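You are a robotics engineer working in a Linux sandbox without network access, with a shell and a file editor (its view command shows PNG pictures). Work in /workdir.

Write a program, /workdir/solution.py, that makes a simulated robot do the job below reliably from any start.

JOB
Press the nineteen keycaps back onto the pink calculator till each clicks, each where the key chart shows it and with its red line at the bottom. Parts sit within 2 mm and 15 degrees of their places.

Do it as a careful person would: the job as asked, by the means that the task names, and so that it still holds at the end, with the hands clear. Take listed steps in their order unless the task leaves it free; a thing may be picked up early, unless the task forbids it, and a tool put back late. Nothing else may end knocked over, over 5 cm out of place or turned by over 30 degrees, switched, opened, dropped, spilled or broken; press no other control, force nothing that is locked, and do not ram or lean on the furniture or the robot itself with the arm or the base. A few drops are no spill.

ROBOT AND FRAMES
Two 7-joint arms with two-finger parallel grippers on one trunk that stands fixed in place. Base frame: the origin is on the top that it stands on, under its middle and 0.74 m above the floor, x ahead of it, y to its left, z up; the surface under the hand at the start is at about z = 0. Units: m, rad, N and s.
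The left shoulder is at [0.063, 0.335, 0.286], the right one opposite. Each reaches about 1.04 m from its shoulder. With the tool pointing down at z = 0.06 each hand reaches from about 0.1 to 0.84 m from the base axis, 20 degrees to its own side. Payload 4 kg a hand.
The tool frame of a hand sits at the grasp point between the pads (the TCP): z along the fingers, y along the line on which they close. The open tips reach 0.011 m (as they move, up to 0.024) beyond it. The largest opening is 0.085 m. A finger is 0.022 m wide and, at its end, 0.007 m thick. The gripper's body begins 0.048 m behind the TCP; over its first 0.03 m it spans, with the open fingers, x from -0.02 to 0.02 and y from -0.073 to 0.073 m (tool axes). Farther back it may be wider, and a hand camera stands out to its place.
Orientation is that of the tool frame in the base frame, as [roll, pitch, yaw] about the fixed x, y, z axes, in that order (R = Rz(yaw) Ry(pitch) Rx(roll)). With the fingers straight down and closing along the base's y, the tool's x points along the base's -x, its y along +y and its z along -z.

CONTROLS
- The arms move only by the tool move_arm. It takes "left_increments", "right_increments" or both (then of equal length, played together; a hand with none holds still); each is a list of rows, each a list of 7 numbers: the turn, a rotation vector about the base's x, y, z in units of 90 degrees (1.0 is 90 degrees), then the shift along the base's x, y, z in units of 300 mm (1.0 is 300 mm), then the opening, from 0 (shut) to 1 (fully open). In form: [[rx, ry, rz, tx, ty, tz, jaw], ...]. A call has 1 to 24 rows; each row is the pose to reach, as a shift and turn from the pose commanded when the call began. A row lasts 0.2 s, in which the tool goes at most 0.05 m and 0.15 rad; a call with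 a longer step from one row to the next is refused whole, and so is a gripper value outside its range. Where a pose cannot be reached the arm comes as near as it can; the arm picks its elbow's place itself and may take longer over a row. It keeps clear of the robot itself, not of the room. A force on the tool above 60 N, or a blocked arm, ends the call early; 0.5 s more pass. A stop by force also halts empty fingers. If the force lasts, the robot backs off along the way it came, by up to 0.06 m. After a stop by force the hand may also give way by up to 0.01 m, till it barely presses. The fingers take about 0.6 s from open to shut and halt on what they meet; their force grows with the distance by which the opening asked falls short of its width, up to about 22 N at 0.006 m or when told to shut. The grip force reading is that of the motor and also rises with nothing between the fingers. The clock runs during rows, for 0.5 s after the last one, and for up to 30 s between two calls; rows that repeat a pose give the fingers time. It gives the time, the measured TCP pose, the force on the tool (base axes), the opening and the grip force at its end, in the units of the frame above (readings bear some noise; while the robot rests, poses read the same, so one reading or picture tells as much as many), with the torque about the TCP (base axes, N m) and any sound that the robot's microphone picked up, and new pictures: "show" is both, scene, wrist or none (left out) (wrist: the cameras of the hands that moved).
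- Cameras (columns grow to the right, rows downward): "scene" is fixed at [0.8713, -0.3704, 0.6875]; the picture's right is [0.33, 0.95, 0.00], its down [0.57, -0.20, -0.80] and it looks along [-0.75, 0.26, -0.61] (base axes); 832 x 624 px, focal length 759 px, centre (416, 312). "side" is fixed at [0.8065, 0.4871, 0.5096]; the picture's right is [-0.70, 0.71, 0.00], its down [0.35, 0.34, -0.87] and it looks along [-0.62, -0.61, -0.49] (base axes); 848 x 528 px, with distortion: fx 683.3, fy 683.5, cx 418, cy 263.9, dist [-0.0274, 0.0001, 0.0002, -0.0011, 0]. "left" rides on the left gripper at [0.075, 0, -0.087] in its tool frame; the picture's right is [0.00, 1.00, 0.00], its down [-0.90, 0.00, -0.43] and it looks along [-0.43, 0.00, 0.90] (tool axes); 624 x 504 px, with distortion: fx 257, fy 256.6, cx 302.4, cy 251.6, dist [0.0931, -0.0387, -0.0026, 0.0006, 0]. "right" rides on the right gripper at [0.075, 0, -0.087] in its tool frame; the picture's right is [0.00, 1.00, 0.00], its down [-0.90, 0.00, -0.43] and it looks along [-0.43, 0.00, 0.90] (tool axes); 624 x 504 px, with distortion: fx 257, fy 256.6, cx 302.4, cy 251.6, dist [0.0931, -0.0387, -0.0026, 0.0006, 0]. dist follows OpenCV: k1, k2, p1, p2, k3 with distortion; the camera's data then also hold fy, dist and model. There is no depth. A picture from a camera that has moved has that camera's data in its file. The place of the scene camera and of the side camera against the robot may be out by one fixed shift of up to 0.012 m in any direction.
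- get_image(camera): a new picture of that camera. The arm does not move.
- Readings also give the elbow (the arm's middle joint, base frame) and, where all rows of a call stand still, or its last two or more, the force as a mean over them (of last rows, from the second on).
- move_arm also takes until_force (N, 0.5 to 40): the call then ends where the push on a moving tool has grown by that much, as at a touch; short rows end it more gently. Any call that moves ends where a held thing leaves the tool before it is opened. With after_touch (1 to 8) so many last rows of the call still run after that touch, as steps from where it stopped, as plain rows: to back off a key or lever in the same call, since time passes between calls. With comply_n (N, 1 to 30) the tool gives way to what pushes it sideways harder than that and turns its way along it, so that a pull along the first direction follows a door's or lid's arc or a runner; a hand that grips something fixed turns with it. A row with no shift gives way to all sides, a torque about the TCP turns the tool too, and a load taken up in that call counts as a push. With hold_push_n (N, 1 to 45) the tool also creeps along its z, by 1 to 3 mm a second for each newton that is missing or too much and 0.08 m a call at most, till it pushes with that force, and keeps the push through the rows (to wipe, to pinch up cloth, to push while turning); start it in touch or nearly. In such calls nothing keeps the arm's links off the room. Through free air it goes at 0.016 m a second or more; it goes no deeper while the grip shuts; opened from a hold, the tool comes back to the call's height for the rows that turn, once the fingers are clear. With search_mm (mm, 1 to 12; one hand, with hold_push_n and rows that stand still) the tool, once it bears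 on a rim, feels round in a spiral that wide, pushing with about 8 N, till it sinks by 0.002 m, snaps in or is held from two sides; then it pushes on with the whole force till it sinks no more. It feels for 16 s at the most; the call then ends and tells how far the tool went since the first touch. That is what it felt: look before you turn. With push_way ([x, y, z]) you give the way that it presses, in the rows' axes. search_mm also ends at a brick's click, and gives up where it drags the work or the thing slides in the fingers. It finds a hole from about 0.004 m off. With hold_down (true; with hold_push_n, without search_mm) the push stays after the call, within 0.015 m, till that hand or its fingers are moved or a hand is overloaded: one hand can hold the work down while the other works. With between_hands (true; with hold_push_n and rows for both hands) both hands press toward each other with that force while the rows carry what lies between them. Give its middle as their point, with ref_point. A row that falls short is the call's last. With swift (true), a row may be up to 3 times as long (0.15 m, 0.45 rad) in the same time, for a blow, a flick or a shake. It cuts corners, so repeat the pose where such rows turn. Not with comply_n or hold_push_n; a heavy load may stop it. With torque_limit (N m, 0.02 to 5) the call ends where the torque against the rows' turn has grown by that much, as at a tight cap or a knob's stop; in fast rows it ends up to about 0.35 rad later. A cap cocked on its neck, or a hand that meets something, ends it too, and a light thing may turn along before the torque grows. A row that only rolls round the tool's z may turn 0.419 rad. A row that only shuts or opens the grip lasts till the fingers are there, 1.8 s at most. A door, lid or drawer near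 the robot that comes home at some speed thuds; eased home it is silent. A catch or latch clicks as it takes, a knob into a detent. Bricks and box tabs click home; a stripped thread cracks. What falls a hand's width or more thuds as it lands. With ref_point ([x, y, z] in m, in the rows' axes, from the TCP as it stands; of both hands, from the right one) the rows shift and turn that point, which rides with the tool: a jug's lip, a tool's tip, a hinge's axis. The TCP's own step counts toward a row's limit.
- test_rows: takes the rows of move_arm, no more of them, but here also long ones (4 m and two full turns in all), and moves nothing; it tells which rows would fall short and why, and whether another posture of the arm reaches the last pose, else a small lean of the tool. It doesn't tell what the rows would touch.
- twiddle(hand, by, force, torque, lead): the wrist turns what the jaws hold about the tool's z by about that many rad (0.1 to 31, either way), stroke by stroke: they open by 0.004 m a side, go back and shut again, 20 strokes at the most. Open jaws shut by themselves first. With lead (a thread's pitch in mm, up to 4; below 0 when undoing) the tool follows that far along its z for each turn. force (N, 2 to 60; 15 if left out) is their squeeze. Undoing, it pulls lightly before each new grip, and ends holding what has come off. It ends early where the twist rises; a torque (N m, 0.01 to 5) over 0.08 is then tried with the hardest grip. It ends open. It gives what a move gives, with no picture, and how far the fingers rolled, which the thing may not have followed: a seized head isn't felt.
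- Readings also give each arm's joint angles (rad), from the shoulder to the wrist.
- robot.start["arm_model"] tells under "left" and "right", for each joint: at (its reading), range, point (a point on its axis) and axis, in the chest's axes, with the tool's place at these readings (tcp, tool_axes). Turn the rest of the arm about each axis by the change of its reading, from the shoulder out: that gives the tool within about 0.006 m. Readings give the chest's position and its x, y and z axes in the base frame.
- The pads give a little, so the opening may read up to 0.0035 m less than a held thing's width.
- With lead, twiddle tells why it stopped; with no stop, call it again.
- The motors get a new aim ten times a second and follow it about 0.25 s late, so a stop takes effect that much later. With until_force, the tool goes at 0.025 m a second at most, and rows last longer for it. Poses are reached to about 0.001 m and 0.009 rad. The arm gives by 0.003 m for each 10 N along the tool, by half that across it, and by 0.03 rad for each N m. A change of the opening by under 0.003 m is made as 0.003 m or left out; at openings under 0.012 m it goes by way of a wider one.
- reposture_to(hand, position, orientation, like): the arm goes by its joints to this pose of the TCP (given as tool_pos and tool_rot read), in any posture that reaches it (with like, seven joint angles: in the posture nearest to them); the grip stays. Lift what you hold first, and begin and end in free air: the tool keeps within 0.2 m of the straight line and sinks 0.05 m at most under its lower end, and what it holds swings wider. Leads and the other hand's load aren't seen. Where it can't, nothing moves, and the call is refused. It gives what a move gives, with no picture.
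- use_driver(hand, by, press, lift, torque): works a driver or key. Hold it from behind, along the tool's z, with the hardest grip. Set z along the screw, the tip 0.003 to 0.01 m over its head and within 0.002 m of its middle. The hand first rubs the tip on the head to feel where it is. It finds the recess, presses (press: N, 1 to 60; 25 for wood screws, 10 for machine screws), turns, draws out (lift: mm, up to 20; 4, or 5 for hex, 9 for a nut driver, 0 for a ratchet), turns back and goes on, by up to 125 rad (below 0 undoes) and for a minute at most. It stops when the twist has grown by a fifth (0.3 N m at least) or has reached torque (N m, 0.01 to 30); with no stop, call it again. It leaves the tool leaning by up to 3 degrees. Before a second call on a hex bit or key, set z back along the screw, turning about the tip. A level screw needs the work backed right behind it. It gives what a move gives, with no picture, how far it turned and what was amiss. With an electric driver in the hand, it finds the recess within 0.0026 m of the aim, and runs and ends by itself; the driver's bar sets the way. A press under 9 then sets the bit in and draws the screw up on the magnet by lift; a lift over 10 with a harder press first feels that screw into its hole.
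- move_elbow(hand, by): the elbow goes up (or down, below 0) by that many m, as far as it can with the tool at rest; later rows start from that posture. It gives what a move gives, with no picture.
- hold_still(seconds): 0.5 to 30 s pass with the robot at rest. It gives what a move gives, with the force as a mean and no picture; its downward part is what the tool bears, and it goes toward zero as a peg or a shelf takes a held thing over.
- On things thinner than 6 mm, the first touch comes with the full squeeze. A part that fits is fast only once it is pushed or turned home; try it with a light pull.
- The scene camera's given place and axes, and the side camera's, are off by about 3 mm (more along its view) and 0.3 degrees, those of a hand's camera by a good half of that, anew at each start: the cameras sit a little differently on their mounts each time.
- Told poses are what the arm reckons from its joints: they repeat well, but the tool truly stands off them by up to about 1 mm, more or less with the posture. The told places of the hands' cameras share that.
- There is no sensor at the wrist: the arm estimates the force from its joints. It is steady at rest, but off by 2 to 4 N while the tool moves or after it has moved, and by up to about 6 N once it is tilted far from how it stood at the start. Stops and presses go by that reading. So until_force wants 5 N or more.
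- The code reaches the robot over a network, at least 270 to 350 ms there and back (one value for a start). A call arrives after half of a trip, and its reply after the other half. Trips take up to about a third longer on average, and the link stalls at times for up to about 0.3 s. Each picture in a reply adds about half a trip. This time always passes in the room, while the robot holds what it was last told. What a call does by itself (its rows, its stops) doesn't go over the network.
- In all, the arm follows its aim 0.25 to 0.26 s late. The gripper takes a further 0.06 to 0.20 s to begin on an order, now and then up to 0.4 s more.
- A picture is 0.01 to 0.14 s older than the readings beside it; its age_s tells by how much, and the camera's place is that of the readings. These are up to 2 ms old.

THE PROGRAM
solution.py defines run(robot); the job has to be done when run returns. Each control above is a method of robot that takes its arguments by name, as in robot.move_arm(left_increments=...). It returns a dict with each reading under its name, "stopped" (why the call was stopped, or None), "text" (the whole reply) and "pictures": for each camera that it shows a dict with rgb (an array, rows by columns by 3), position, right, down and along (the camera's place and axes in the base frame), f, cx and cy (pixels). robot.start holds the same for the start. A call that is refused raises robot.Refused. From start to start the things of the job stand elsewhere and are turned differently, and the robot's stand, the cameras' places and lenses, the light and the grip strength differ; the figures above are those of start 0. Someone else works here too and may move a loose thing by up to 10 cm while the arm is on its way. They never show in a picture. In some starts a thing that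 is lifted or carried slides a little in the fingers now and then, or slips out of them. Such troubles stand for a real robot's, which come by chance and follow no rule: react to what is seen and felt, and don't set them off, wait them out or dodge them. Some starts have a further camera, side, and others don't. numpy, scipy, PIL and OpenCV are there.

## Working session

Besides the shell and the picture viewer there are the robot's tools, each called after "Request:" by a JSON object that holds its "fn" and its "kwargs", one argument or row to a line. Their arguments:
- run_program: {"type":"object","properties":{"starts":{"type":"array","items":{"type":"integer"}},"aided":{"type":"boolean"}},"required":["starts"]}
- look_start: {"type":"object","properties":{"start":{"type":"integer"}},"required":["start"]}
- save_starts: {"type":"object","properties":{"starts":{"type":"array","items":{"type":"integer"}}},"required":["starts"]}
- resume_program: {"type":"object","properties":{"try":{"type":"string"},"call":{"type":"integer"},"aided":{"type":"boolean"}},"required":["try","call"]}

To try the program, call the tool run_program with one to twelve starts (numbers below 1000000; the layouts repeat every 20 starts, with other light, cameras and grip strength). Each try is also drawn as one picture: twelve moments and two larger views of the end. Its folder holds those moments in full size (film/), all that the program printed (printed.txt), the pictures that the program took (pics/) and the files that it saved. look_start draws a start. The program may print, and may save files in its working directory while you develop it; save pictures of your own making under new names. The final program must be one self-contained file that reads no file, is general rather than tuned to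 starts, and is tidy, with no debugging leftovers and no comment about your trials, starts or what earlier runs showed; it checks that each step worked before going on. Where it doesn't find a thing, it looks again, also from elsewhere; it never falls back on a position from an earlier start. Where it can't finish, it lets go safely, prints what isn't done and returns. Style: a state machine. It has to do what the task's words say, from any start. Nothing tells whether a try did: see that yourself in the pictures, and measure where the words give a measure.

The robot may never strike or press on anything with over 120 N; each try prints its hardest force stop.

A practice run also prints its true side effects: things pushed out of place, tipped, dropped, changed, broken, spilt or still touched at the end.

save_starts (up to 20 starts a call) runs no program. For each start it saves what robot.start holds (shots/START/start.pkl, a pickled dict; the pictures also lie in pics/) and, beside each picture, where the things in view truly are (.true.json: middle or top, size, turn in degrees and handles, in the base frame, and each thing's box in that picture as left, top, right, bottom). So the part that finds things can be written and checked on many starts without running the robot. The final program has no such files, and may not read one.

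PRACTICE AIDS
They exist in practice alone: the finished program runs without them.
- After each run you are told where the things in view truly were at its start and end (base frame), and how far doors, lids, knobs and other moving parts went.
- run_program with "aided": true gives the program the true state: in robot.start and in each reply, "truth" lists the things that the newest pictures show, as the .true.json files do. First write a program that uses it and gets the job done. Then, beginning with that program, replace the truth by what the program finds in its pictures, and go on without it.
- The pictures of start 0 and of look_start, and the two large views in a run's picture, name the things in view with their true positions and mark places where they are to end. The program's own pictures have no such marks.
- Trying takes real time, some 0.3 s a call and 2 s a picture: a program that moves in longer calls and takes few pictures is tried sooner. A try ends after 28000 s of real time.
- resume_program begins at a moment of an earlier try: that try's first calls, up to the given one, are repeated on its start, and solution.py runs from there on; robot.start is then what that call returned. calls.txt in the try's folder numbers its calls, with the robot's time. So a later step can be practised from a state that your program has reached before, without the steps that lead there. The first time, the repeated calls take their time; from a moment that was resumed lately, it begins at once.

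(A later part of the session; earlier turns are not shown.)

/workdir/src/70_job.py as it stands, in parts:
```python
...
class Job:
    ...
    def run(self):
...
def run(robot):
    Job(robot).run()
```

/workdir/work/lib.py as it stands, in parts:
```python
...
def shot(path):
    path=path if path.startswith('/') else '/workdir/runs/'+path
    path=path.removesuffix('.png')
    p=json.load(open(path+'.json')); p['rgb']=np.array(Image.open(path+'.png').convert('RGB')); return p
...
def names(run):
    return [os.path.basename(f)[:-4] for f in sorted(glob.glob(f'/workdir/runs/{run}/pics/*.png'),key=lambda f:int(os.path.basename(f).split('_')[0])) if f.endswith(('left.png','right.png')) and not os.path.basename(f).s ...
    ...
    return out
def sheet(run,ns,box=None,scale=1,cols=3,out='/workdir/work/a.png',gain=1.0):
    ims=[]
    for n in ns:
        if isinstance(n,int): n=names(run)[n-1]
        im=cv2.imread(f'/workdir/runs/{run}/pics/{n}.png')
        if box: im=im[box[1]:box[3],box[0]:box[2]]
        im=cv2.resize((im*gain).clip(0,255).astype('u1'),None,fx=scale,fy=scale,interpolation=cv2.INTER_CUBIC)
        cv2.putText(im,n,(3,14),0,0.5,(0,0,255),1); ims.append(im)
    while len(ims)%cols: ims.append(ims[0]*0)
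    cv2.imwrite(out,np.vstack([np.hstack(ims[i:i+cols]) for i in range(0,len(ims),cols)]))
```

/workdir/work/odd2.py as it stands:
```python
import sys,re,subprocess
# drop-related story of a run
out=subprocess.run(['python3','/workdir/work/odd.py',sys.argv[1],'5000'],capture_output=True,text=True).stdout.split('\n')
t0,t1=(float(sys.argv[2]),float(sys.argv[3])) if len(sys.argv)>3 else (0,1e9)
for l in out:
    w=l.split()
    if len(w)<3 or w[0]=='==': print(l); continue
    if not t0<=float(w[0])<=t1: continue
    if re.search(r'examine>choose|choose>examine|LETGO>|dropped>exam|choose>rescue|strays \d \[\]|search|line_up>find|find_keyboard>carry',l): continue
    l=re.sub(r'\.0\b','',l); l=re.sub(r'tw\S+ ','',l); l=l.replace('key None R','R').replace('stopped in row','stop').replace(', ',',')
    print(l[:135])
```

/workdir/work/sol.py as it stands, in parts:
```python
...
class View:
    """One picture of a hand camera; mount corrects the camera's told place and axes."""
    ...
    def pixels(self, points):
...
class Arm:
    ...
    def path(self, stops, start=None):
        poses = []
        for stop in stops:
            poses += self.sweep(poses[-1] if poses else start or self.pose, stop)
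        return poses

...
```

Request:
{"fn": "run_program", "kwargs": {
  "starts": [23,34,35,36,37,38,39,40]
}}

```text
start 23: the program ran to its end; ended at 1575 s after 778 calls; force stops 0; side effects: shred bag was pushed out of place; picture: runs/017_start23/film.png
truly, at the start (base frame, m): desk calculator middle [0.23, 0.03, 0.018], turned -90.0 degrees; keycap middle [0.175, -0.079, 0.006], turned -100.0 degrees; keycap middle [0.234, 0.148, 0.006], turned -113.0 degrees; keycap middle [0.266, 0.244, 0.006], turned -79.0 degrees; keycap middle [0.286, -0.094, 0.006], turned 175.0 degrees; keycap middle [0.247, 0.286, 0.006], turned -88.0 degrees; keycap middle [0.172, 0.169, 0.006], turned -116.0 degrees; keycap middle [0.193, 0.405, 0.006], turned -59.0 degrees; keycap middle [0.18, -0.125, 0.006], turned -69.0 degrees; keycap middle [0.285, 0.133, 0.006], turned -71.0 degrees; keycap middle [0.29, 0.184, 0.006], turned -12.0 degrees; keycap middle [0.182, 0.244, 0.006], turned -87.0 degrees; keycap middle [0.188, -0.174, 0.006], turned -20.0 degrees; keycap middle [0.286, 0.377, 0.006], turned 115.0 degrees; keycap middle [0.306, -0.195, 0.006], turned -63.0 degrees; keycap middle [0.223, -0.098, 0.006], turned -120.0 degrees
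truly, at the end (base frame, m): desk calculator middle [0.228, 0.03, 0.018], turned -89.0 degrees; keycap middle [0.247, 0.057, 0.026], turned -90.0 degrees; keycap middle [0.247, 0.03, 0.026], turned -89.0 degrees; keycap middle [0.247, 0.003, 0.026], turned -89.0 degrees; keycap middle [0.248, -0.024, 0.026], turned -88.0 degrees; keycap middle [0.22, 0.083, 0.026], turned -90.0 degrees; keycap middle [0.22, 0.056, 0.026], turned -87.0 degrees; keycap middle [0.22, 0.029, 0.026], turned -89.0 degrees; keycap middle [0.212, 0.012, 0.026], turned -133.0 degrees; keycap middle [0.221, -0.025, 0.026], turned -90.0 degrees; keycap middle [0.193, 0.083, 0.026], turned -89.0 degrees; keycap middle [0.193, 0.056, 0.026], turned -91.0 degrees; keycap middle [0.193, 0.029, 0.026], turned -90.0 degrees; keycap middle [0.193, 0.002, 0.026], turned -89.0 degrees; keycap middle [0.194, -0.025, 0.026], turned -88.0 degrees; keycap middle [0.166, 0.083, 0.026], turned -90.0 degrees
Not done: row 2, key 4.

start 34: the program ran to its end; ended at 1828 s after 931 calls; force stops 0; side effects: none; picture: runs/017_start34/film.png
truly, at the start (base frame, m): desk calculator middle [0.225, 0.025, 0.018], turned -97.0 degrees; keycap middle [0.182, -0.098, 0.006], turned -102.0 degrees; keycap middle [0.228, 0.154, 0.006], turned -127.0 degrees; keycap middle [0.179, 0.208, 0.006], turned -70.0 degrees; keycap middle [0.27, -0.094, 0.006], turned -96.0 degrees; keycap middle [0.18, 0.266, 0.006], turned -106.0 degrees; keycap middle [0.179, 0.14, 0.006], turned -124.0 degrees; keycap middle [0.301, 0.342, 0.006], turned -34.0 degrees; keycap middle [0.176, -0.145, 0.006], turned -126.0 degrees; keycap middle [0.272, 0.164, 0.006], turned -59.0 degrees; keycap middle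 [0.325, 0.216, 0.006], turned -67.0 degrees; keycap middle [0.22, 0.204, 0.006], turned -72.0 degrees; keycap middle [0.158, -0.23, 0.006], turned -137.0 degrees; keycap middle [0.236, 0.273, 0.006], turned 128.0 degrees; keycap middle [0.269, -0.233, 0.006], turned -176.0 degrees; keycap middle [0.225, -0.092, 0.006], turned -107.0 degrees
truly, at the end (base frame, m): desk calculator middle [0.23, 0.029, 0.018], turned -103.0 degrees; keycap middle [0.254, 0.051, 0.026], turned -103.0 degrees; keycap middle [0.248, 0.025, 0.026], turned -103.0 degrees; keycap middle [0.242, -0.001, 0.026], turned -103.0 degrees; keycap middle [0.236, -0.028, 0.026], turned -104.0 degrees; keycap middle [0.234, 0.084, 0.026], turned -103.0 degrees; keycap middle [0.228, 0.057, 0.026], turned -108.0 degrees; keycap middle [0.222, 0.031, 0.026], turned -104.0 degrees; keycap middle [0.216, 0.005, 0.026], turned -103.0 degrees; keycap middle [0.21, -0.022, 0.026], turned -105.0 degrees; keycap middle [0.208, 0.09, 0.026], turned -104.0 degrees; keycap middle [0.202, 0.063, 0.026], turned -104.0 degrees; keycap middle [0.196, 0.037, 0.026], turned -102.0 degrees; keycap middle [0.19, 0.011, 0.026], turned -104.0 degrees; keycap middle [0.184, -0.016, 0.026], turned -102.0 degrees; keycap middle [0.181, 0.096, 0.026], turned -102.0 degrees
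Not done: row 4, key 2.

start 35: the program ran to its end; ended at 634 s after 386 calls; force stops 0; side effects: none; picture: runs/017_start35/film.png
truly, at the start (base frame, m): desk calculator middle [0.28, -0.02, 0.018], turned -90.0 degrees; keycap middle [0.206, -0.127, 0.006], turned -96.0 degrees; keycap middle [0.278, 0.1, 0.006], turned -122.0 degrees; keycap middle [0.213, 0.153, 0.006], turned -87.0 degrees; keycap middle [0.323, -0.126, 0.006], turned -143.0 degrees; keycap middle [0.232, 0.239, 0.006], turned -142.0 degrees; keycap middle [0.23, 0.092, 0.006], turned -100.0 degrees; keycap middle [0.256, 0.348, 0.006], turned -111.0 degrees; keycap middle [0.206, -0.188, 0.006], turned -30.0 degrees; keycap middle [0.341, 0.105, 0.006], turned -58.0 degrees; keycap middle [0.374, 0.171, 0.006], turned -59.0 degrees; keycap middle [0.289, 0.167, 0.006], turned -94.0 degrees; keycap middle [0.362, -0.291, 0.006], turned -28.0 degrees; keycap middle [0.228, 0.196, 0.006], turned 77.0 degrees; keycap middle [0.358, -0.239, 0.006], turned -71.0 degrees; keycap middle [0.277, -0.139, 0.006], turned -106.0 degrees
truly, at the end (base frame, m): desk calculator middle [0.28, -0.021, 0.018], turned -90.0 degrees; keycap middle [0.299, 0.006, 0.026], turned -92.0 degrees; keycap middle [0.299, -0.021, 0.026], turned -91.0 degrees; keycap middle [0.299, -0.048, 0.026], turned -89.0 degrees; keycap middle [0.299, -0.075, 0.026], turned -89.0 degrees; keycap middle [0.272, 0.033, 0.026], turned -90.0 degrees; keycap middle [0.272, 0.006, 0.026], turned -90.0 degrees; keycap middle [0.272, -0.021, 0.026], turned -90.0 degrees; keycap middle [0.272, -0.048, 0.026], turned -91.0 degrees; keycap middle [0.272, -0.075, 0.026], turned -91.0 degrees;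 keycap middle [0.245, 0.033, 0.026], turned -89.0 degrees; keycap middle [0.245, 0.006, 0.026], turned -89.0 degrees; keycap middle [0.245, -0.021, 0.026], turned -90.0 degrees; keycap middle [0.245, -0.048, 0.026], turned -90.0 degrees; keycap middle [0.245, -0.075, 0.026], turned -90.0 degrees; keycap middle [0.218, 0.034, 0.026], turned -92.0 degrees
All caps have clicked home and match the chart.

start 36: the program ran to its end; ended at 649 s after 377 calls; force stops 0; side effects: none; picture: runs/017_start36/film.png
truly, at the start (base frame, m): desk calculator middle [0.263, -0.008, 0.018], turned -87.0 degrees; keycap middle [0.21, -0.143, 0.006], turned -76.0 degrees; keycap middle [0.304, 0.104, 0.006], turned -129.0 degrees; keycap middle [0.217, 0.164, 0.006], turned -90.0 degrees; keycap middle [0.352, -0.138, 0.006], turned 167.0 degrees; keycap middle [0.226, 0.204, 0.006], turned -120.0 degrees; keycap middle [0.213, 0.116, 0.006], turned -115.0 degrees; keycap middle [0.243, 0.254, 0.006], turned 77.0 degrees; keycap middle [0.223, -0.187, 0.006], turned 64.0 degrees; keycap middle [0.367, 0.114, 0.006], turned 72.0 degrees; keycap middle [0.371, 0.16, 0.006], turned -174.0 degrees; keycap middle [0.26, 0.099, 0.006], turned -70.0 degrees; keycap middle [0.339, -0.286, 0.006], turned -55.0 degrees; keycap middle [0.273, 0.182, 0.006], turned -109.0 degrees; keycap middle [0.384, -0.18, 0.006], turned 126.0 degrees; keycap middle [0.282, -0.155, 0.006], turned -87.0 degrees
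truly, at the end (base frame, m): desk calculator middle [0.26, -0.007, 0.018], turned -86.0 degrees; keycap middle [0.278, 0.021, 0.026], turned -85.0 degrees; keycap middle [0.279, -0.006, 0.026], turned -87.0 degrees; keycap middle [0.281, -0.033, 0.026], turned -85.0 degrees; keycap middle [0.283, -0.06, 0.026], turned -87.0 degrees; keycap middle [0.249, 0.046, 0.026], turned -88.0 degrees; keycap middle [0.251, 0.019, 0.026], turned -87.0 degrees; keycap middle [0.252, -0.008, 0.026], turned -86.0 degrees; keycap middle [0.254, -0.035, 0.026], turned -87.0 degrees; keycap middle [0.256, -0.062, 0.026], turned -85.0 degrees; keycap middle [0.222, 0.044, 0.026], turned -88.0 degrees; keycap middle [0.224, 0.017, 0.026], turned -88.0 degrees; keycap middle [0.226, -0.009, 0.026], turned -86.0 degrees; keycap middle [0.227, -0.036, 0.026], turned -88.0 degrees; keycap middle [0.229, -0.063, 0.026], turned -86.0 degrees; keycap middle [0.195, 0.043, 0.026], turned -85.0 degrees
All caps have clicked home and match the chart.

start 37: the program ran to its end; ended at 633 s after 382 calls; force stops 0; side effects: none; picture: runs/017_start37/film.png
truly, at the start (base frame, m): desk calculator middle [0.223, 0.031, 0.018], turned -89.0 degrees; keycap middle [0.165, -0.093, 0.006], turned -96.0 degrees; keycap middle [0.229, 0.153, 0.006], turned -157.0 degrees; keycap middle [0.184, 0.201, 0.006], turned 175.0 degrees; keycap middle [0.303, -0.086, 0.006], turned -98.0 degrees; keycap middle [0.167, 0.3, 0.006], turned -102.0 degrees; keycap middle [0.168, 0.151, 0.006], turned -80.0 degrees; keycap middle [0.206, 0.417, 0.006], turned 74.0 degrees; keycap middle [0.179, -0.156, 0.006], turned -72.0 degrees; keycap middle [0.281, 0.16, 0.006], turned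 -68.0 degrees; keycap middle [0.272, 0.219, 0.006], turned 66.0 degrees; keycap middle [0.23, 0.196, 0.006], turned -87.0 degrees; keycap middle [0.171, -0.216, 0.006], turned -111.0 degrees; keycap middle [0.246, 0.266, 0.006], turned 117.0 degrees; keycap middle [0.255, -0.199, 0.006], turned -76.0 degrees; keycap middle [0.227, -0.083, 0.006], turned -69.0 degrees
truly, at the end (base frame, m): desk calculator middle [0.223, 0.031, 0.018], turned -89.0 degrees; keycap middle [0.241, 0.058, 0.026], turned -89.0 degrees; keycap middle [0.242, 0.031, 0.026], turned -89.0 degrees; keycap middle [0.242, 0.004, 0.026], turned -91.0 degrees; keycap middle [0.242, -0.023, 0.026], turned -89.0 degrees; keycap middle [0.214, 0.085, 0.026], turned -90.0 degrees; keycap middle [0.214, 0.058, 0.026], turned -89.0 degrees; keycap middle [0.215, 0.031, 0.026], turned -91.0 degrees; keycap middle [0.215, 0.004, 0.026], turned -91.0 degrees; keycap middle [0.215, -0.023, 0.026], turned -91.0 degrees; keycap middle [0.187, 0.084, 0.026], turned -88.0 degrees; keycap middle [0.187, 0.057, 0.026], turned -89.0 degrees; keycap middle [0.188, 0.03, 0.026], turned -89.0 degrees; keycap middle [0.188, 0.003, 0.026], turned -89.0 degrees; keycap middle [0.188, -0.024, 0.026], turned -88.0 degrees; keycap middle [0.16, 0.084, 0.026], turned -88.0 degrees
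All caps have clicked home and match the chart.

start 38: the program ran to its end; ended at 632 s after 394 calls; force stops 0; side effects: none; picture: runs/017_start38/film.png
truly, at the start (base frame, m): desk calculator middle [0.273, 0.017, 0.018], turned -87.0 degrees; keycap middle [0.214, -0.092, 0.006], turned -93.0 degrees; keycap middle [0.272, 0.13, 0.006], turned -107.0 degrees; keycap middle [0.233, 0.213, 0.006], turned -65.0 degrees; keycap middle [0.324, -0.095, 0.006], turned -96.0 degrees; keycap middle [0.216, 0.267, 0.006], turned 34.0 degrees; keycap middle [0.208, 0.152, 0.006], turned -91.0 degrees; keycap middle [0.354, 0.364, 0.006], turned 175.0 degrees; keycap middle [0.207, -0.143, 0.006], turned -58.0 degrees; keycap middle [0.333, 0.141, 0.006], turned -163.0 degrees; keycap middle [0.337, 0.185, 0.006], turned -66.0 degrees; keycap middle [0.375, 0.195, 0.006], turned -87.0 degrees; keycap middle [0.213, -0.214, 0.006], turned -56.0 degrees; keycap middle [0.27, 0.299, 0.006], turned -81.0 degrees; keycap middle [0.334, -0.208, 0.006], turned 114.0 degrees; keycap middle [0.255, -0.103, 0.006], turned -98.0 degrees
truly, at the end (base frame, m): desk calculator middle [0.273, 0.015, 0.018], turned -86.0 degrees; keycap middle [0.29, 0.043, 0.026], turned -87.0 degrees; keycap middle [0.291, 0.016, 0.026], turned -87.0 degrees; keycap middle [0.293, -0.011, 0.026], turned -86.0 degrees; keycap middle [0.295, -0.037, 0.026], turned -88.0 degrees; keycap middle [0.261, 0.068, 0.026], turned -88.0 degrees; keycap middle [0.263, 0.042, 0.026], turned -88.0 degrees; keycap middle [0.265, 0.015, 0.026], turned -85.0 degrees; keycap middle [0.266, -0.012, 0.026], turned -86.0 degrees; keycap middle [0.268, -0.039, 0.026], turned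 -86.0 degrees; keycap middle [0.234, 0.067, 0.026], turned -86.0 degrees; keycap middle [0.236, 0.04, 0.026], turned -87.0 degrees; keycap middle [0.238, 0.013, 0.026], turned -87.0 degrees; keycap middle [0.239, -0.014, 0.026], turned -84.0 degrees; keycap middle [0.241, -0.041, 0.026], turned -85.0 degrees; keycap middle [0.207, 0.065, 0.026], turned -86.0 degrees
All caps have clicked home and match the chart.

start 39: the program ran to its end; ended at 787 s after 461 calls; force stops 0; side effects: none; picture: runs/017_start39/film.png
truly, at the start (base frame, m): desk calculator middle [0.207, 0.027, 0.018], turned -78.0 degrees; keycap middle [0.188, -0.089, 0.006], turned -86.0 degrees; keycap middle [0.238, 0.166, 0.006], turned -115.0 degrees; keycap middle [0.189, 0.205, 0.006], turned -77.0 degrees; keycap middle [0.271, -0.108, 0.006], turned -84.0 degrees; keycap middle [0.162, 0.29, 0.006], turned -130.0 degrees; keycap middle [0.158, 0.151, 0.006], turned -87.0 degrees; keycap middle [0.239, 0.338, 0.006], turned 167.0 degrees; keycap middle [0.168, -0.142, 0.006], turned 34.0 degrees; keycap middle [0.28, 0.153, 0.006], turned -69.0 degrees; keycap middle [0.301, 0.2, 0.006], turned -146.0 degrees; keycap middle [0.244, 0.211, 0.006], turned -88.0 degrees; keycap middle [0.176, -0.194, 0.006], turned -71.0 degrees; keycap middle [0.188, 0.248, 0.006], turned -94.0 degrees; keycap middle [0.271, -0.193, 0.006], turned 44.0 degrees; keycap middle [0.23, -0.094, 0.006], turned -111.0 degrees
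truly, at the end (base frame, m): desk calculator middle [0.21, 0.027, 0.018], turned -77.0 degrees; keycap middle [0.222, 0.058, 0.026], turned -77.0 degrees; keycap middle [0.229, 0.032, 0.026], turned -77.0 degrees; keycap middle [0.235, 0.005, 0.026], turned -76.0 degrees; keycap middle [0.241, -0.021, 0.026], turned -77.0 degrees; keycap middle [0.19, 0.078, 0.026], turned -76.0 degrees; keycap middle [0.196, 0.052, 0.026], turned -77.0 degrees; keycap middle [0.202, 0.026, 0.026], turned -75.0 degrees; keycap middle [0.208, -0.001, 0.026], turned -78.0 degrees; keycap middle [0.214, -0.027, 0.026], turned -77.0 degrees; keycap middle [0.164, 0.072, 0.026], turned -77.0 degrees; keycap middle [0.17, 0.046, 0.026], turned -76.0 degrees; keycap middle [0.176, 0.019, 0.026], turned -78.0 degrees; keycap middle [0.182, -0.007, 0.026], turned -79.0 degrees; keycap middle [0.188, -0.033, 0.026], turned -78.0 degrees; keycap middle [0.137, 0.066, 0.026], turned -76.0 degrees
All caps have clicked home and match the chart.

start 40: the program ran to its end; ended at 587 s after 362 calls; force stops 0; side effects: none; picture: runs/017_start40/film.png
truly, at the start (base frame, m): desk calculator middle [0.254, -0.028, 0.018], turned -95.0 degrees; keycap middle [0.237, -0.142, 0.006], turned -101.0 degrees; keycap middle [0.282, 0.098, 0.006], turned -113.0 degrees; keycap middle [0.213, 0.142, 0.006], turned -74.0 degrees; keycap middle [0.34, -0.147, 0.006], turned -93.0 degrees; keycap middle [0.236, 0.212, 0.006], turned -41.0 degrees; keycap middle [0.229, 0.087, 0.006], turned -115.0 degrees; keycap middle [0.224, 0.305, 0.006], turned -147.0 degrees; keycap middle [0.23, -0.199, 0.006], turned -55.0 degrees; keycap middle [0.349, 0.084, 0.006], turned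 -178.0 degrees; keycap middle [0.343, 0.131, 0.006], turned -84.0 degrees; keycap middle [0.261, 0.148, 0.006], turned 44.0 degrees; keycap middle [0.215, -0.25, 0.006], turned -87.0 degrees; keycap middle [0.31, 0.235, 0.006], turned -81.0 degrees; keycap middle [0.346, -0.241, 0.006], turned -33.0 degrees; keycap middle [0.302, -0.145, 0.006], turned -103.0 degrees
truly, at the end (base frame, m): desk calculator middle [0.254, -0.035, 0.018], turned -94.0 degrees; keycap middle [0.275, -0.009, 0.026], turned -95.0 degrees; keycap middle [0.273, -0.036, 0.026], turned -96.0 degrees; keycap middle [0.271, -0.063, 0.026], turned -93.0 degrees; keycap middle [0.269, -0.09, 0.026], turned -92.0 degrees; keycap middle [0.249, 0.02, 0.026], turned -95.0 degrees; keycap middle [0.248, -0.007, 0.026], turned -93.0 degrees; keycap middle [0.246, -0.034, 0.026], turned -94.0 degrees; keycap middle [0.244, -0.061, 0.026], turned -92.0 degrees; keycap middle [0.242, -0.088, 0.026], turned -94.0 degrees; keycap middle [0.222, 0.022, 0.026], turned -93.0 degrees; keycap middle [0.221, -0.005, 0.026], turned -92.0 degrees; keycap middle [0.219, -0.032, 0.026], turned -92.0 degrees; keycap middle [0.217, -0.059, 0.026], turned -93.0 degrees; keycap middle [0.215, -0.086, 0.026], turned -94.0 degrees; keycap middle [0.196, 0.023, 0.026], turned -93.0 degrees
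All caps have clicked home and match the chart.
```

```bash
cd /workdir && cp solution.py work/solution_017.py; python3 work/odd2.py 017_start23 | grep -v reposture | head -50 | cut -c1-140; echo;  python3 work/odd2.py 017_start34 | grep -v reposture | head -60 | cut -c1-140
```

```text
== 017_start23 140
 141.7 l carry>dropped | #31 [283.7 -88.5 48. ] op0 key 4 D 15 4 stop 4 (left hand): the held thing left the tool; the commanded pose i
 185.5 l line_up>set_down | #40 [248.9 -23.8 48.2] op19.9 key 4 D 15 4
 214.6 l carry>dropped | #44 [234.6 -72.1 48.2] op0 key 4 D 15 4 stop 11 (left hand): the held thing left the tool; the commanded pose 
 446.3 r lower>dropped | #87 [168.6 -24.4 34.2] op0 key 19 D 9 10 stop 1 (right hand): the held thing left the tool; the commanded pose
 451.4 r examine>check_seat | #89 [167.8 -23.6 47.9] op30 key 19 R 9 10
 549.1 r pick>set_down | #106 [286.8 368.7 47.3] ln0.25 op19.5 key 13 R 5 14
 577.8 r line_up>set_down | #111 [189.4 18.8 48. ] op19.9 key 13 D 5 14
 626.3 r pick>set_down | #119 [195. 395.9 48.2] ln0.25 op19.5 key 7 R 4 15
 756.1 l carry>dropped | #144 [224.6 3.6 48.3] op0 key 8 S 0 19 stop 5 (left hand): the held thing left the tool; the commanded pose is
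 769.4 l strays 3 [([217,10,25],[-0.31,0.49,0.81],1.16)] | #147 [202.7 -9.1 75. ] op30 key 8 S 0 19
 782.7 l shut 0 | #148 [217.3 9.1 34.7] op0 R 0 19
 785.4 l rescue>choose | #148 [216.5 9.3 66.3] op30 R 0 19
 800.1 l strays 3 [([216,11,26],[-0.27,0.44,0.86],1.1)] | #151 [238.3 21.5 74.7] op30 R 0 19
 813.5 l shut 0 | #152 [216.5 10.1 34. ] op0 R 0 19
 816.1 l rescue>choose | #152 [215.3 11. 66.2] op30 R 0 19
 830.5 l strays 3 [([215,11,25],[-0.25,0.36,0.9],1.11)] | #155 [237.2 22.7 74.9] op30 R 0 19
 844.5 l shut 0 | #156 [214.9 9.5 34. ] op0 R 0 19
 847.2 l rescue>choose | #156 [214.8 10.6 67.2] op30 R 0 19
 862 l strays 3 [([214,10,25],[-0.29,0.36,0.89],1.08)] | #159 [235.6 23.6 75.1] op30 R 0 19
 874.5 l shut 0 | #160 [213.2 9.1 33.8] op0 R 0 19
 877.1 l rescue>choose | #160 [214.2 11.1 66.1] op30 R 0 19
 888.6 l strays 3 [([214,12,25],[-0.28,0.39,0.88],1.11)] | #163 [191.9 22.6 75.1] op30 R 0 19
 901 l shut 0 | #164 [214.8 10.7 34. ] op0 R 0 19
 903.7 l rescue>choose | #164 [213.8 11.4 66.5] op30 R 0 19
 918.5 l strays 3 [([213,12,26],[-0.24,0.38,0.9],1.09)] | #167 [235.6 24.6 75.3] op30 R 0 19
 931.7 l shut 0 | #168 [214.5 10.2 34. ] op0 R 0 19
 934.4 l rescue>choose | #168 [213. 11.8 66.4] op30 R 0 19
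 949.2 l strays 3 [([212,10,26],[-0.32,0.35,0.88],1.09)] | #171 [188.3 4.9 75.3] op30 R 0 19
 962.4 l shut 0 | #172 [211.9 9.9 34.1] op0 R 0 19
 965 l rescue>choose | #172 [211.3 10.5 66.8] op30 R 0 19
 979.9 l strays 3 [([212,10,26],[-0.38,0.27,0.88],1.11)] | #175 [229.4 27.6 75.2] op30 R 0 19
 994.6 l shut 0 | #176 [211.7 9.6 33.9] op0 R 0 19
 997.4 l rescue>choose | #176 [210.9 10.7 66.4] op30 R 0 19
1012.1 l strays 3 [([212,11,26],[-0.32,0.29,0.9],1.08)] | #179 [223.5 32. 75.2] op30 R 0 19
1025.1 l down [-1.4 -0. -0.2] | #180 [210.2 11.1 31.2] op30 R 0 19
1026.7 l shut 0 | #180 [210.1 9.9 33.6] op0 R 0 19
1029.3 l rescue>choose | #180 [212. 11. 66.3] op30 R 0 19
1041.1 l strays 3 [([212,12,25],[-0.35,0.27,0.9],1.08)] | #183 [189.4 23. 75.2] op30 R 0 19
1053.5 l shut 0 | #184 [212. 10.2 33.7] op0 R 0 19
1056 l rescue>choose | #184 [211.2 12.7 66.4] op30 R 0 19
1070.9 l strays 3 [([211,12,25],[-0.34,0.26,0.9],1.06)] | #187 [229.1 29.8 75.3] op30 R 0 19
1083.8 l shut 0 | #188 [211.3 10.2 34. ] op0 R 0 19
1086.4 l rescue>choose | #188 [210.6 11.3 66.4] op30 R 0 19
1098 l strays 3 [([211,12,25],[-0.37,0.21,0.9],1.05)] | #191 [189. 23.7 75.2] op30 R 0 19
1110.2 l shut 0 | #192 [214.9 8.3 34. ] op0 R 0 19
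1112.8 l rescue>choose | #192 [213.8 9.4 66.7] op30 R 0 19
1127.6 l strays 3 [([212,12,26],[-0.38,0.22,0.9],1.08)] | #195 [223.6 32.9 74.8] op30 R 0 19
1152 l strays 3 [([212,12,26],[-0.36,0.23,0.9],1.09)] | #199 [189.5 23.8 75.2] op30 0 19
1302.7 r strays 3 [([211,12,24],[-0.33,0.26,0.91],1.16)] | #220 [230.3 -5.2 75.1] op30 0 19

== 017_start34 194
 375.5 r held 13 0.97 [1.3 0.1] 1 | #82 [238.3 272.7 3.5] op20 key 13 D 6 13
 382.3 r line_up>set_down | #83 [186.9 1.4 47. ] op20 key 13 D 6 13
 435.7 r pick>set_down | #91 [296.7 332.9 47.4] ln0.25 op20 key 7 R 5 14
 484.9 r pick>set_down | #99 [ 269.8 -221.8 47.9] ln0.25 op20 key 14 R 4 15
 578.6 r carry>set_down | #118 [ 333. -139.3 48. ] op19.5 key 16 S 1 18
 595.4 r carry>set_down | #122 [ 331.4 -137.6 48. ] op19.5 key 16 S 1 18
 612.6 r carry>set_down | #126 [ 331.1 -137.9 47.8] op19.5 key 16 S 1 18
 641 r held 16 0.98 [1.4 0.2] 2.3 | #132 [165.9 58.6 48.3] op19.5 key 16 S 1 18
 641 r line_up>set_down | #132 [165.9 58.6 48.3] op19.5 key 16 S 1 18
 669.1 r carry>set_down | #137 [178.1 139.4 48.3] op20 key 16 S 1 18
 692.5 r carry>dropped | #142 [166. 59.3 47.5] op0 key 16 S 1 18 stop 20 (right hand): the held thing left the tool; the commanded pose
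 705.3 r strays 3 [([172,58,27],[0.61,-0.05,0.79],1.28)] | #145 [144.3 46.6 75. ] op30 key 16 S 1 18
 716.9 r shut 0 | #146 [171.7 59. 36.1] op0 R 1 18
 719.4 r rescue>choose | #146 [171.1 57.7 66. ] op30 R 1 18
 730.4 r strays 3 [([172,56,27],[0.51,-0.22,0.83],1.3)] | #149 [196.5 58. 75. ] op30 R 1 18
 741.8 r shut 0 | #150 [170. 56.4 35.3] op0 R 1 18
 744.5 r rescue>choose | #150 [171.7 56.1 66.1] op30 R 1 18
 756 r strays 3 [([175,65,26],[0.36,0.51,0.78],1.18)] | #153 [149.9 68.5 74.8] op30 R 1 18
 768.6 r shut 0 | #154 [173.2 65.7 34.5] op0 R 1 18
 771.1 r rescue>choose | #154 [175.2 64.7 66.8] op30 R 1 18
 785 r strays 3 [([176,66,25],[0.49,0.28,0.83],1.13)] | #157 [196.4 52.5 75.1] op30 R 1 18
 798.8 r shut 0 | #158 [175.1 66.7 34.3] op0 R 1 18
 801.6 r rescue>choose | #158 [175.9 65.9 66.3] op30 R 1 18
 816 r strays 3 [([176,67,25],[0.44,0.26,0.86],1.09)] | #161 [188.2 44.8 75.5] op30 R 1 18
 830.8 r shut 0 | #162 [172.3 65.9 34.3] op0 R 1 18
 833.5 r rescue>choose | #162 [173.4 65.3 66.6] op30 R 1 18
 845.1 r strays 3 [([177,68,26],[0.46,0.25,0.85],1.11)] | #165 [154.5 54.5 74.9] op30 R 1 18
 856.8 r shut 0 | #166 [176.3 68.3 33.9] op0 R 1 18
 859.4 r rescue>choose | #166 [175.9 67.6 66.3] op30 R 1 18
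 873.7 r strays 3 [([177,70,25],[0.44,0.19,0.88],1.15)] | #169 [182.9 43.2 74.9] op30 R 1 18
 887.9 r shut 0 | #170 [176.2 70.8 34.1] op0 R 1 18
 890.5 r rescue>choose | #170 [177.3 70.2 66.2] op30 R 1 18
 905 r strays 3 [([177,70,24],[0.46,0.18,0.87],1.07)] | #173 [189.1 48.7 75.5] op30 R 1 18
 918.9 r shut 0 | #174 [176.1 71. 34.1] op0 R 1 18
 921.6 r rescue>choose | #174 [176.3 70.9 66.3] op30 R 1 18
 933.6 r strays 3 [([177,71,25],[0.46,0.25,0.85],1.15)] | #177 [152.2 64.6 75.1] op30 R 1 18
 945.8 r shut 0 | #178 [176.4 72.1 34.1] op0 R 1 18
 948 r rescue>choose | #178 [177.2 71.3 66.5] op30 R 1 18
 962.3 r strays 3 [([177,71,26],[0.43,0.24,0.87],1.11)] | #181 [189.4 50. 75.1] op30 R 1 18
 977 r shut 0 | #182 [173. 69.6 34.1] op0 R 1 18
 979.7 r rescue>choose | #182 [173.8 70. 66.3] op30 R 1 18
 994.1 r strays 3 [([178,72,25],[0.44,0.24,0.87],1.07)] | #185 [189.4 49.9 75. ] op30 R 1 18
1008.2 r shut 0 | #186 [172.9 71.4 34. ] op0 R 1 18
1010.9 r rescue>choose | #186 [173.4 71.4 66.7] op30 R 1 18
1022.6 r strays 3 [([177,73,25],[0.46,0.21,0.86],1.1)] | #189 [153.5 66.3 75.2] op30 R 1 18
1040.7 r shut 0 | #190 [176.3 74.3 34.2] op0 R 1 18
1043.2 r rescue>choose | #190 [177.3 73.9 66.9] op30 R 1 18
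1054.8 r strays 3 [([178,73,25],[0.46,0.23,0.86],1.09)] | #193 [156.3 61.5 75.1] op30 R 1 18
1103.5 l shut 0 | #199 [178.1 73.4 33.9] op0 R 0 19
1106.2 l rescue>choose | #199 [178. 73.2 66.4] op30 R 0 19
1117.6 l strays 3 [([178,73,24],[0.48,0.16,0.86],1.11)] | #202 [200.2 85.8 75.1] op30 R 0 19
1129.9 l shut 0 | #203 [178.1 72.4 33.9] op0 R 0 19
1132.4 l rescue>choose | #203 [178.3 73.6 66.4] op30 R 0 19
1143.5 l strays 3 [([178,74,25],[0.45,0.25,0.85],1.07)] | #206 [154.4 66.8 74.9] op30 R 0 19
1155.4 l shut 0 | #207 [178.8 74.1 33.8] op0 R 0 19
1158.1 l rescue>choose | #207 [178.7 74.5 66.5] op30 R 0 19
1169.3 l strays 3 [([178,73,25],[0.46,0.16,0.87],1.09)] | #210 [200.7 86.6 75.1] op30 R 0 19
1181.7 l shut 0 | #211 [178.7 73.5 34. ] op0 R 0 19
1184.2 l rescue>choose | #211 [179. 73.2 66.7] op30 R 0 19
```

```bash
cd /workdir && python3 - <<'E'
import sys; sys.path.insert(0,'work')
from lib import *
def crop(run,i,p,r=60,scale=3):
    v=View(shot(f'{run}/pics/{names(run)[i-1]}')); u,w=v.pixels(np.array(p)).round().astype(int)
    im=cv2.copyMakeBorder(v.rgb[...,::-1].astype('u1'),r,r,r,r,0)[w:w+2*r,u:u+2*r]
    im=cv2.resize(im,None,fx=scale,fy=scale,interpolation=cv2.INTER_CUBIC); cv2.putText(im,f'{run[-2:]} #{i}',(3,14),0,0.5,(0,0,255),1); return im
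rows=[np.hstack([crop('017_start23',i,(.217,.01,.025)) for i in (145,146,147,195)]),np.hstack([crop('017_start34',i,(.172,.058,.027)) for i in (143,144,145,193)])]
cv2.imwrite('work/a.png',np.vstack(rows))
E
python3 work/odd.py 017_start3[5-9] 30 | grep -v "reposture\|final\|pick>set" | cut -c1-140;  python3 work/odd.py 017_start40 30 | grep -v "reposture\|final\|pick>set" | cut -c1-140
```

```text
== 017_start35 8
 84.8 l approach>choose | #20 [277.6 100.9 47.9] tw5.01 op30.0 18 2
 586.5 l miss 0.9 | #114 [272.6 -47.4 30.9] tw1.59 op19.8 key 8 S 1 18
== 017_start36 8
 445.6 r line_up>set_down | #85 [244.5 -10.3 47.8] tw2.37 op19.6 key 7 D 5 14
 514.5 l miss 0.9 | #96 [226. -10. 31.7] tw0.59 op19.6 key 12 S 4 15
 570.3 l miss 1.1 | #106 [254.2 -34.3 32. ] tw4.75 op20.0 key 8 S 2 17
 574.0 l miss 1.1 | #107 [254.2 -35.1 32.5] tw4.75 op20.0 key 8 S 2 17
 598.9 l miss 1.3 | #112 [198.1 16.2 32.1] tw4.71 op20.0 key 16 S 1 18
== 017_start37 8
 226.8 l miss 0.9 | #48 [188.7 -22.8 31.5] tw5.42 op19.7 key 14 S 12 7
 348.5 r miss 1.2 | #71 [186.9 58.2 26.4] tw3.67 op19.7 key 11 D 8 11
 419.2 r approach>choose | #83 [161.4 -22.9 48.3] tw4.57 op0.0 key 5 D 6 14
== 017_start38 13
 99.2 l held 2 0.93 [ 0.6 -0.1] -24.5 | #24 [292.2 19.3 47.6] tw5.70 op19.9 key 2 D 17 2
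 99.2 l line_up>carry | #24 [292.2 19.3 47.6] tw5.70 op19.9 key 2 D 17 2
 99.2 l carry>set_down | #24 [292.2 19.3 47.6] tw5.70 op19.9 key 2 D 17 2
 412.9 r carry>dropped | #87 [237.4 214.5 49. ] tw3.15 op0.0 key 5 D 6 13 stopped in row 5 (right hand): the held thing left the tool; the c
 414.1 r dropped>examine | #87 [237.4 214.6 75.3] tw3.15 op0.0 key 5 D 6 13
 415.8 r examine>choose | #88 [230.5 190.4 75.6] tw3.19 op30.0 key 5 D 7 13
 595.0 l shut 0.0 | #120 [ 259.9 -198.7 9.3] tw0.70 op0.0 key 18 S 1 19
 597.8 l pick>choose | #120 [ 260.5 -198.1 48.3] tw0.70 op30.0 key 18 S 0 19
 597.8 l choose>examine | #120 [ 260.5 -198.1 48.3] tw0.70 op30.0 key 18 S 0 19
 599.6 l examine>choose | #121 [ 281.9 -210.5 74.7] tw0.67 op30.0 key 18 S 1 19
== 017_start39 25
 61.8 l mount 0 None | #14 [130.9 8.9 80.1] tw4.77 op29.5 key 15 D 18 1
 61.8 l calibrate>find_keyboard | #14 [130.9 8.9 80.1] tw4.77 op29.5 key 15 D 18 1
 144.8 r miss 0.9 | #35 [135.3 66.2 27. ] tw5.75 op19.5 key 15 D 16 2
 454.9 l carry>dropped | #97 [209.3 -80. 80.4] tw1.30 op0.0 key 14 S 5 14 stopped in row 12 (left hand): the held thing left the tool; the c
 456.1 l dropped>examine | #97 [209.3 -79.8 79.7] tw1.30 op0.0 key 14 S 5 14
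 467.0 l strays 3 [([216.0, -95.0, 6.0], [0.02, 0.03, -1.0], 0.66)] | #100 [184.2 -80.2 74.9] tw4.43 op30.1 key 14 S 5 14
 467.0 l examine>choose | #100 [184.2 -80.2 74.9] tw4.43 op30.1 key 14 S 5 14
 467.0 l choose>examine | #100 [184.2 -80.2 74.9] tw4.43 op30.1 key 14 S 5 14
 481.8 l strays 3 [] | #103 [214.4 23.2 74.7] tw1.12 op30.1 key 14 S 5 14
 481.8 l examine>choose | #103 [214.4 23.2 74.7] tw1.12 op30.1 key 14 S 5 14
 481.8 l choose>rescue | #103 [214.4 23.2 74.7] tw1.12 op30.1 key None R 5 14
 496.1 l rescue>set_down | #104 [ 191.3 -108.3 65.6] tw1.81 ln-0.50 op19.5 key None R 5 14
 509.2 l choose>examine | #106 [299.8 227.2 47.5] tw2.00 ln0.90 op24.8 key None R 5 14
 522.6 l strays 3 [([301.0, 207.0, 10.0], [0.06, -1.0, -0.02], 0.55)] | #109 [300. 181.4 75. ] tw5.28 op29.5 key None R 5 14
 522.6 l examine>choose | #109 [300. 181.4 75. ] tw5.28 op29.5 key None R 5 14
 522.6 l choose>rescue | #109 [300. 181.4 75. ] tw5.28 op29.5 key None R 5 14
 534.7 l rescue>set_down | #110 [301.1 176.8 66.5] tw5.30 ln0.50 op19.5 key None R 5 14
 617.2 r down [ 0.3 -1.4 -0.4] | #121 [187.6 210. 3.1] tw5.20 op30.1 key 5 D 5 15
 665.6 r down [-0.3 -1.3 -0.5] | #131 [ 286.9 -151.6 7. ] tw4.82 op30.1 key 18 S 3 17
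 756.6 l held 16 0.96 [1.3 0. ] -1.1 | #145 [ 272. -108.6 7.5] tw5.58 op19.5 key 16 S 0 19
== 017_start40 8
 478.9 l miss 1.4 | #97 [249.3 -7.2 32.3] tw3.80 op20.0 key 6 S 3 16
 507.4 l miss 1.3 | #103 [195.3 -3.8 32.1] tw3.50 op20.0 key 16 S 2 17
 536.0 l miss 1.1 | #109 [244.6 -60.8 32. ] tw1.75 op20.0 key 8 S 1 18
 565.5 l miss 1.1 | #115 [191.8 -57.9 32.1] tw3.42 op19.6 key 18 S 0 19
 568.9 l miss 1.1 | #116 [191.6 -57.8 32. ] tw3.42 op19.6 key 18 S 0 19
```

View /workdir/work/a.png

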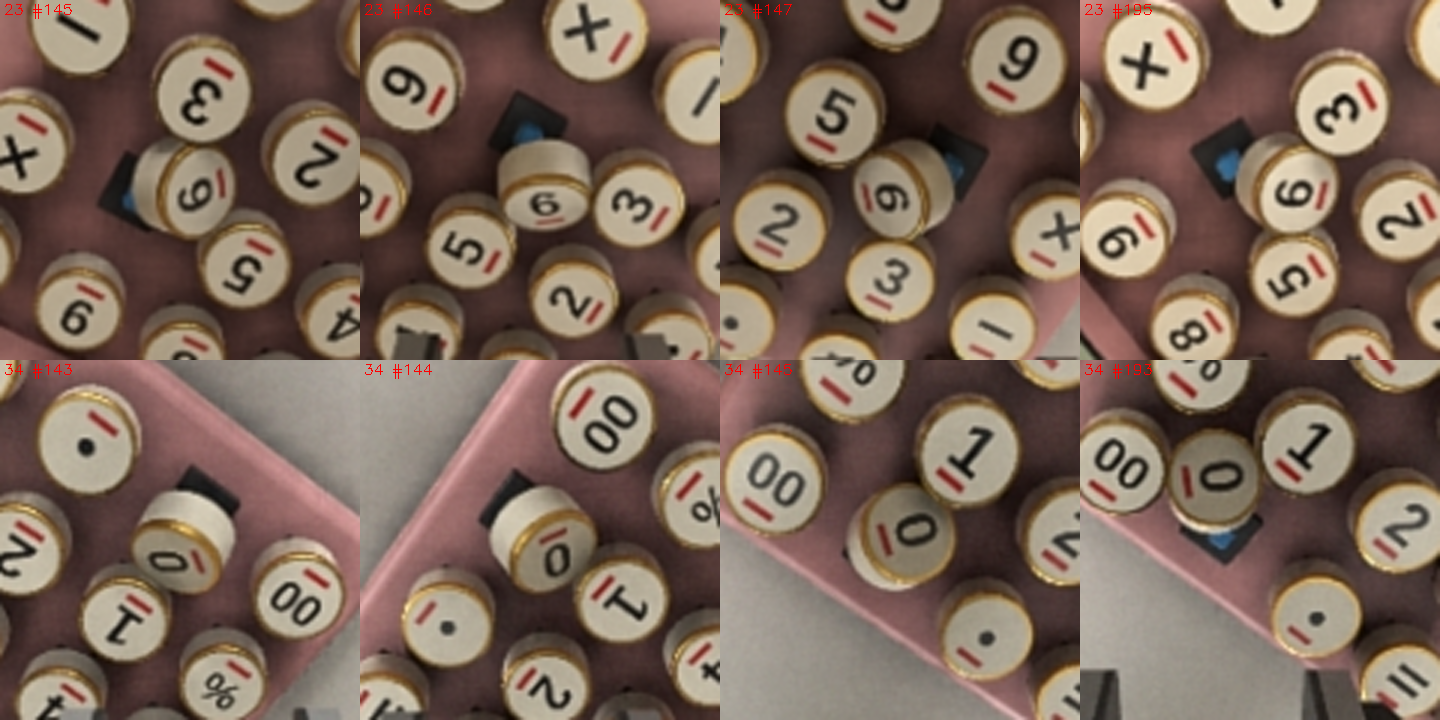

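```bash
cd /workdir
cp -r src src_v4; sed -n '/ 578.6 r carry/,/ 612.6 r set_down/p' runs/017_start34/debug.txt | grep "test\|barred" | cut -c1-120; sed -n '/ 669.1 r carry/,/ 669.1 r set_down/p' runs/017_start34/debug.txt | cut -c1-120; grep " down \| held " runs/017_start34/debug.txt | awk '$1>570 && $1<690' | cut -c1-110; awk '$1>1150 || $1==0' runs/017_start23/debug.txt | sed -n '/^1152/,$p' | grep -v "choose |\| - test\|barred" | awk '{print $1,$2,$3,$(NF>8?6:5),$7,$8,$9}' | tr '\n' ';' | cut -c1-2500
```

```text
 669.1 r carry | #137 [178.1 139.4  48.3] tw3.12 q7 -0.70 ln-0.00 op20.0 key 16 S 1 18   
 669.1 r set_down | #137 [178.1 139.4  48.3] tw3.12 q7 -0.70 ln-0.00 op20.0 key 16 S 1 18   
 576.2 r down [ 0.1  0.7 -0.5] | #117 [ 333.3 -139.6    7. ] tw3.82 q7 -0.37 ln0.00 op30.0 key 16 S 2 18   
 577.4 r held 16 0.97 [-0.   0.4] -1.5 | #118 [ 333.5 -139.5    7.3] tw3.82 q7 -0.37 ln0.00 op19.5 key 16 S 1 
 593.0 r down [-0.1  0.4 -0.1] | #121 [ 331.5 -137.9    7.4] tw3.82 q7 -0.38 ln0.00 op30.5 key 16 S 2 18   
 594.2 r held 16 0.96 [-0.2  0.3] -1.1 | #122 [ 331.3 -137.8    7.3] tw3.81 q7 -0.39 ln0.00 op19.5 key 16 S 1 
 610.2 r down [-0.6  0.  -0.5] | #125 [ 330.6 -138.1    7. ] tw3.82 q7 -0.39 ln0.00 op30.5 key 16 S 2 18   
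 611.4 r held 16 0.97 [-0.1  0.4] -0.8 | #126 [ 330.9 -138.1    7.3] tw3.82 q7 -0.39 ln0.00 op19.5 key 16 S 1 
 630.7 r down [-0.3  0.5 -0.6] | #130 [ 330.8 -137.6    6.9] tw5.12 q7 0.77 ln-0.00 op30.5 key 16 S 2 18   
 632.0 r held 16 0.95 [-0.1 -0.3] 0.3 | #131 [ 330.9 -137.7    7.3] tw5.13 q7 0.77 ln-0.00 op19.5 key 16 S 1 1
 641.0 r held 16 0.98 [1.4 0.2] 2.3 | #132 [165.9  58.6  48.3] tw0.80 q7 -2.62 ln-0.00 op19.5 key 16 S 1 18   
 666.7 r down [-0.1  0.3 -0.4] | #136 [178.  137.8   7.1] tw3.12 q7 -0.74 ln-0.00 op30.5 key 16 S 2 18   
 667.9 r held 16 0.95 [0.7 0.5] -0.8 | #137 [178.1 138.8   7.2] tw3.12 q7 -0.74 ln-0.00 op20.0 key 16 S 1 18  
 685.1 r down [-0.1  0.8 -0.2] | #140 [178.7 138.5   7.3] tw3.12 q7 -0.74 ln-0.00 op30.5 key 16 S 2 18   
 686.3 r held 16 0.95 [1.2 0.4] -0.3 | #141 [178.7 139.3   7.4] tw3.12 q7 -0.74 ln-0.00 op20.0 key 16 S 1 18  
1152.0 l strays 12.0, 26.0], [-0.36, 0.23,;1152.0 l search [189.5 23.8 75.2] tw3.80;1160.2 l search [ 252.4 -172.9 120.1];1168.0 l search [ 287. -312.3 119.7];1175.3 l search [246.6 14. 119.6] tw3.93;1181.4 l search [246.6 185.7 120.2] tw4.09;1188.5 l search [271.6 351.8 120.5] tw4.10;1193.5 l search [106.4 135.6 120.2] tw4.76;1200.0 l examine [ 104.2 -150.4 119.6];1205.1 l search [142.5 40.6 75.4] tw4.71;1216.3 r search [ 212.7 -465.9 119.7];1226.5 l search [213.7 479.4 120.1] tw5.52;1232.5 l search [498.4 360.2 120.1] tw5.44;1237.6 l examine [473.2 146.3 119.9] tw5.40;1243.4 l search [217.3 -33.7 74.6] tw5.36;1248.3 l examine [446. -52.6 120. ];1253.7 l search [185.8 -41. 75.6] tw5.19;1259.7 l search [ 421.3 -161.3 119.;1272.4 r search [ 487.3 -351.8 119.1];1279.9 r reposture 0.27 -0.07 1.39 0.02;1279.9 r reposture 0.27 -0.06 1.39 0.02;1288.0 r examine [167.8 67.8 119.9] tw1.04;1302.7 r strays 12.0, 24.0], [-0.33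, 0.26,;1302.7 r search [230.3 -5.2 75.1] tw4.40;1312.2 r search [ 289.2 -293.6 119.9];1319.3 r search [ 255.9 -468.1 120.1];1328.1 r examine [317.3 -93. 120. ];1331.9 r search [260.9 6.7 73.9] tw4.20;1336.8 r search [331.6 112.4 120. ];1343.2 r search [317.4 306.8 119.6] tw3.79;1348.2 r search [191.1 61.8 119.9] tw3.98;1354.7 r examine [ 216.8 -204.6 119.6];1360.8 r search [265.5 19.5 74.6] tw5.24;1370.7 r search [ 124.5 -558.4 119.7];1380.8 l search [252.1 450.5 120.1] tw4.95;1386.5 l search [463.8 304.4 120.1] tw4.79;1391.3 l search [435.6 111.7 119.9] tw4.73;1396.9 l examine [424.4 -79. 119.7] tw4.78;1402.1 l search [218.1 65.7 74.8] tw4.71;1408.9 l search [ 463.3 -184.9 120.4];1422.1 r search [ 464. -494.9 119.4];1433.4 r reposture 0.27 -0.06 1.39 0.01;1433.4 r reposture 0.27 -0.02 1.39 0.;1443.3 r examine [259.9 14.9 119.7] tw4.96;1456.7 r strays 12.0, 25.0], [-0.34, 0.27,;1456.7 r search [187.2 18.2 74.9] tw1.65;1464.4 r search [310. -98.4 119.7] tw1.60;1470.6 r search [ 310. -298.2 119.7];1479.0 r search [295.6 49.6 119.8] tw2.38;1484.7 r search [301.4 235.5 120. ];1497.0 l search [295.4 477.8 119.9] tw2.33;1504.2 l examine [247. 252.7 120. ];1507.5 l search [242.6 96.6 75. ];1512.2 l search [261. -72.8 119.4] tw1.38;1519.5 l search [ 243.2 -335. 119.4];1534.4 l search [155.2 557.8 119.9] tw1.70;1540.7 l search [481.5 511. 119.8] tw1.69;1545.8 l search [508.4 318.1 119.8] tw1.60;1550.9 l search [522.6 116.5 119.7] tw1.75;1556.3 l search [536.3 -89.2 120.4] tw1.78;1568.7 r search [ 461.1 -308.5 120.;
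```

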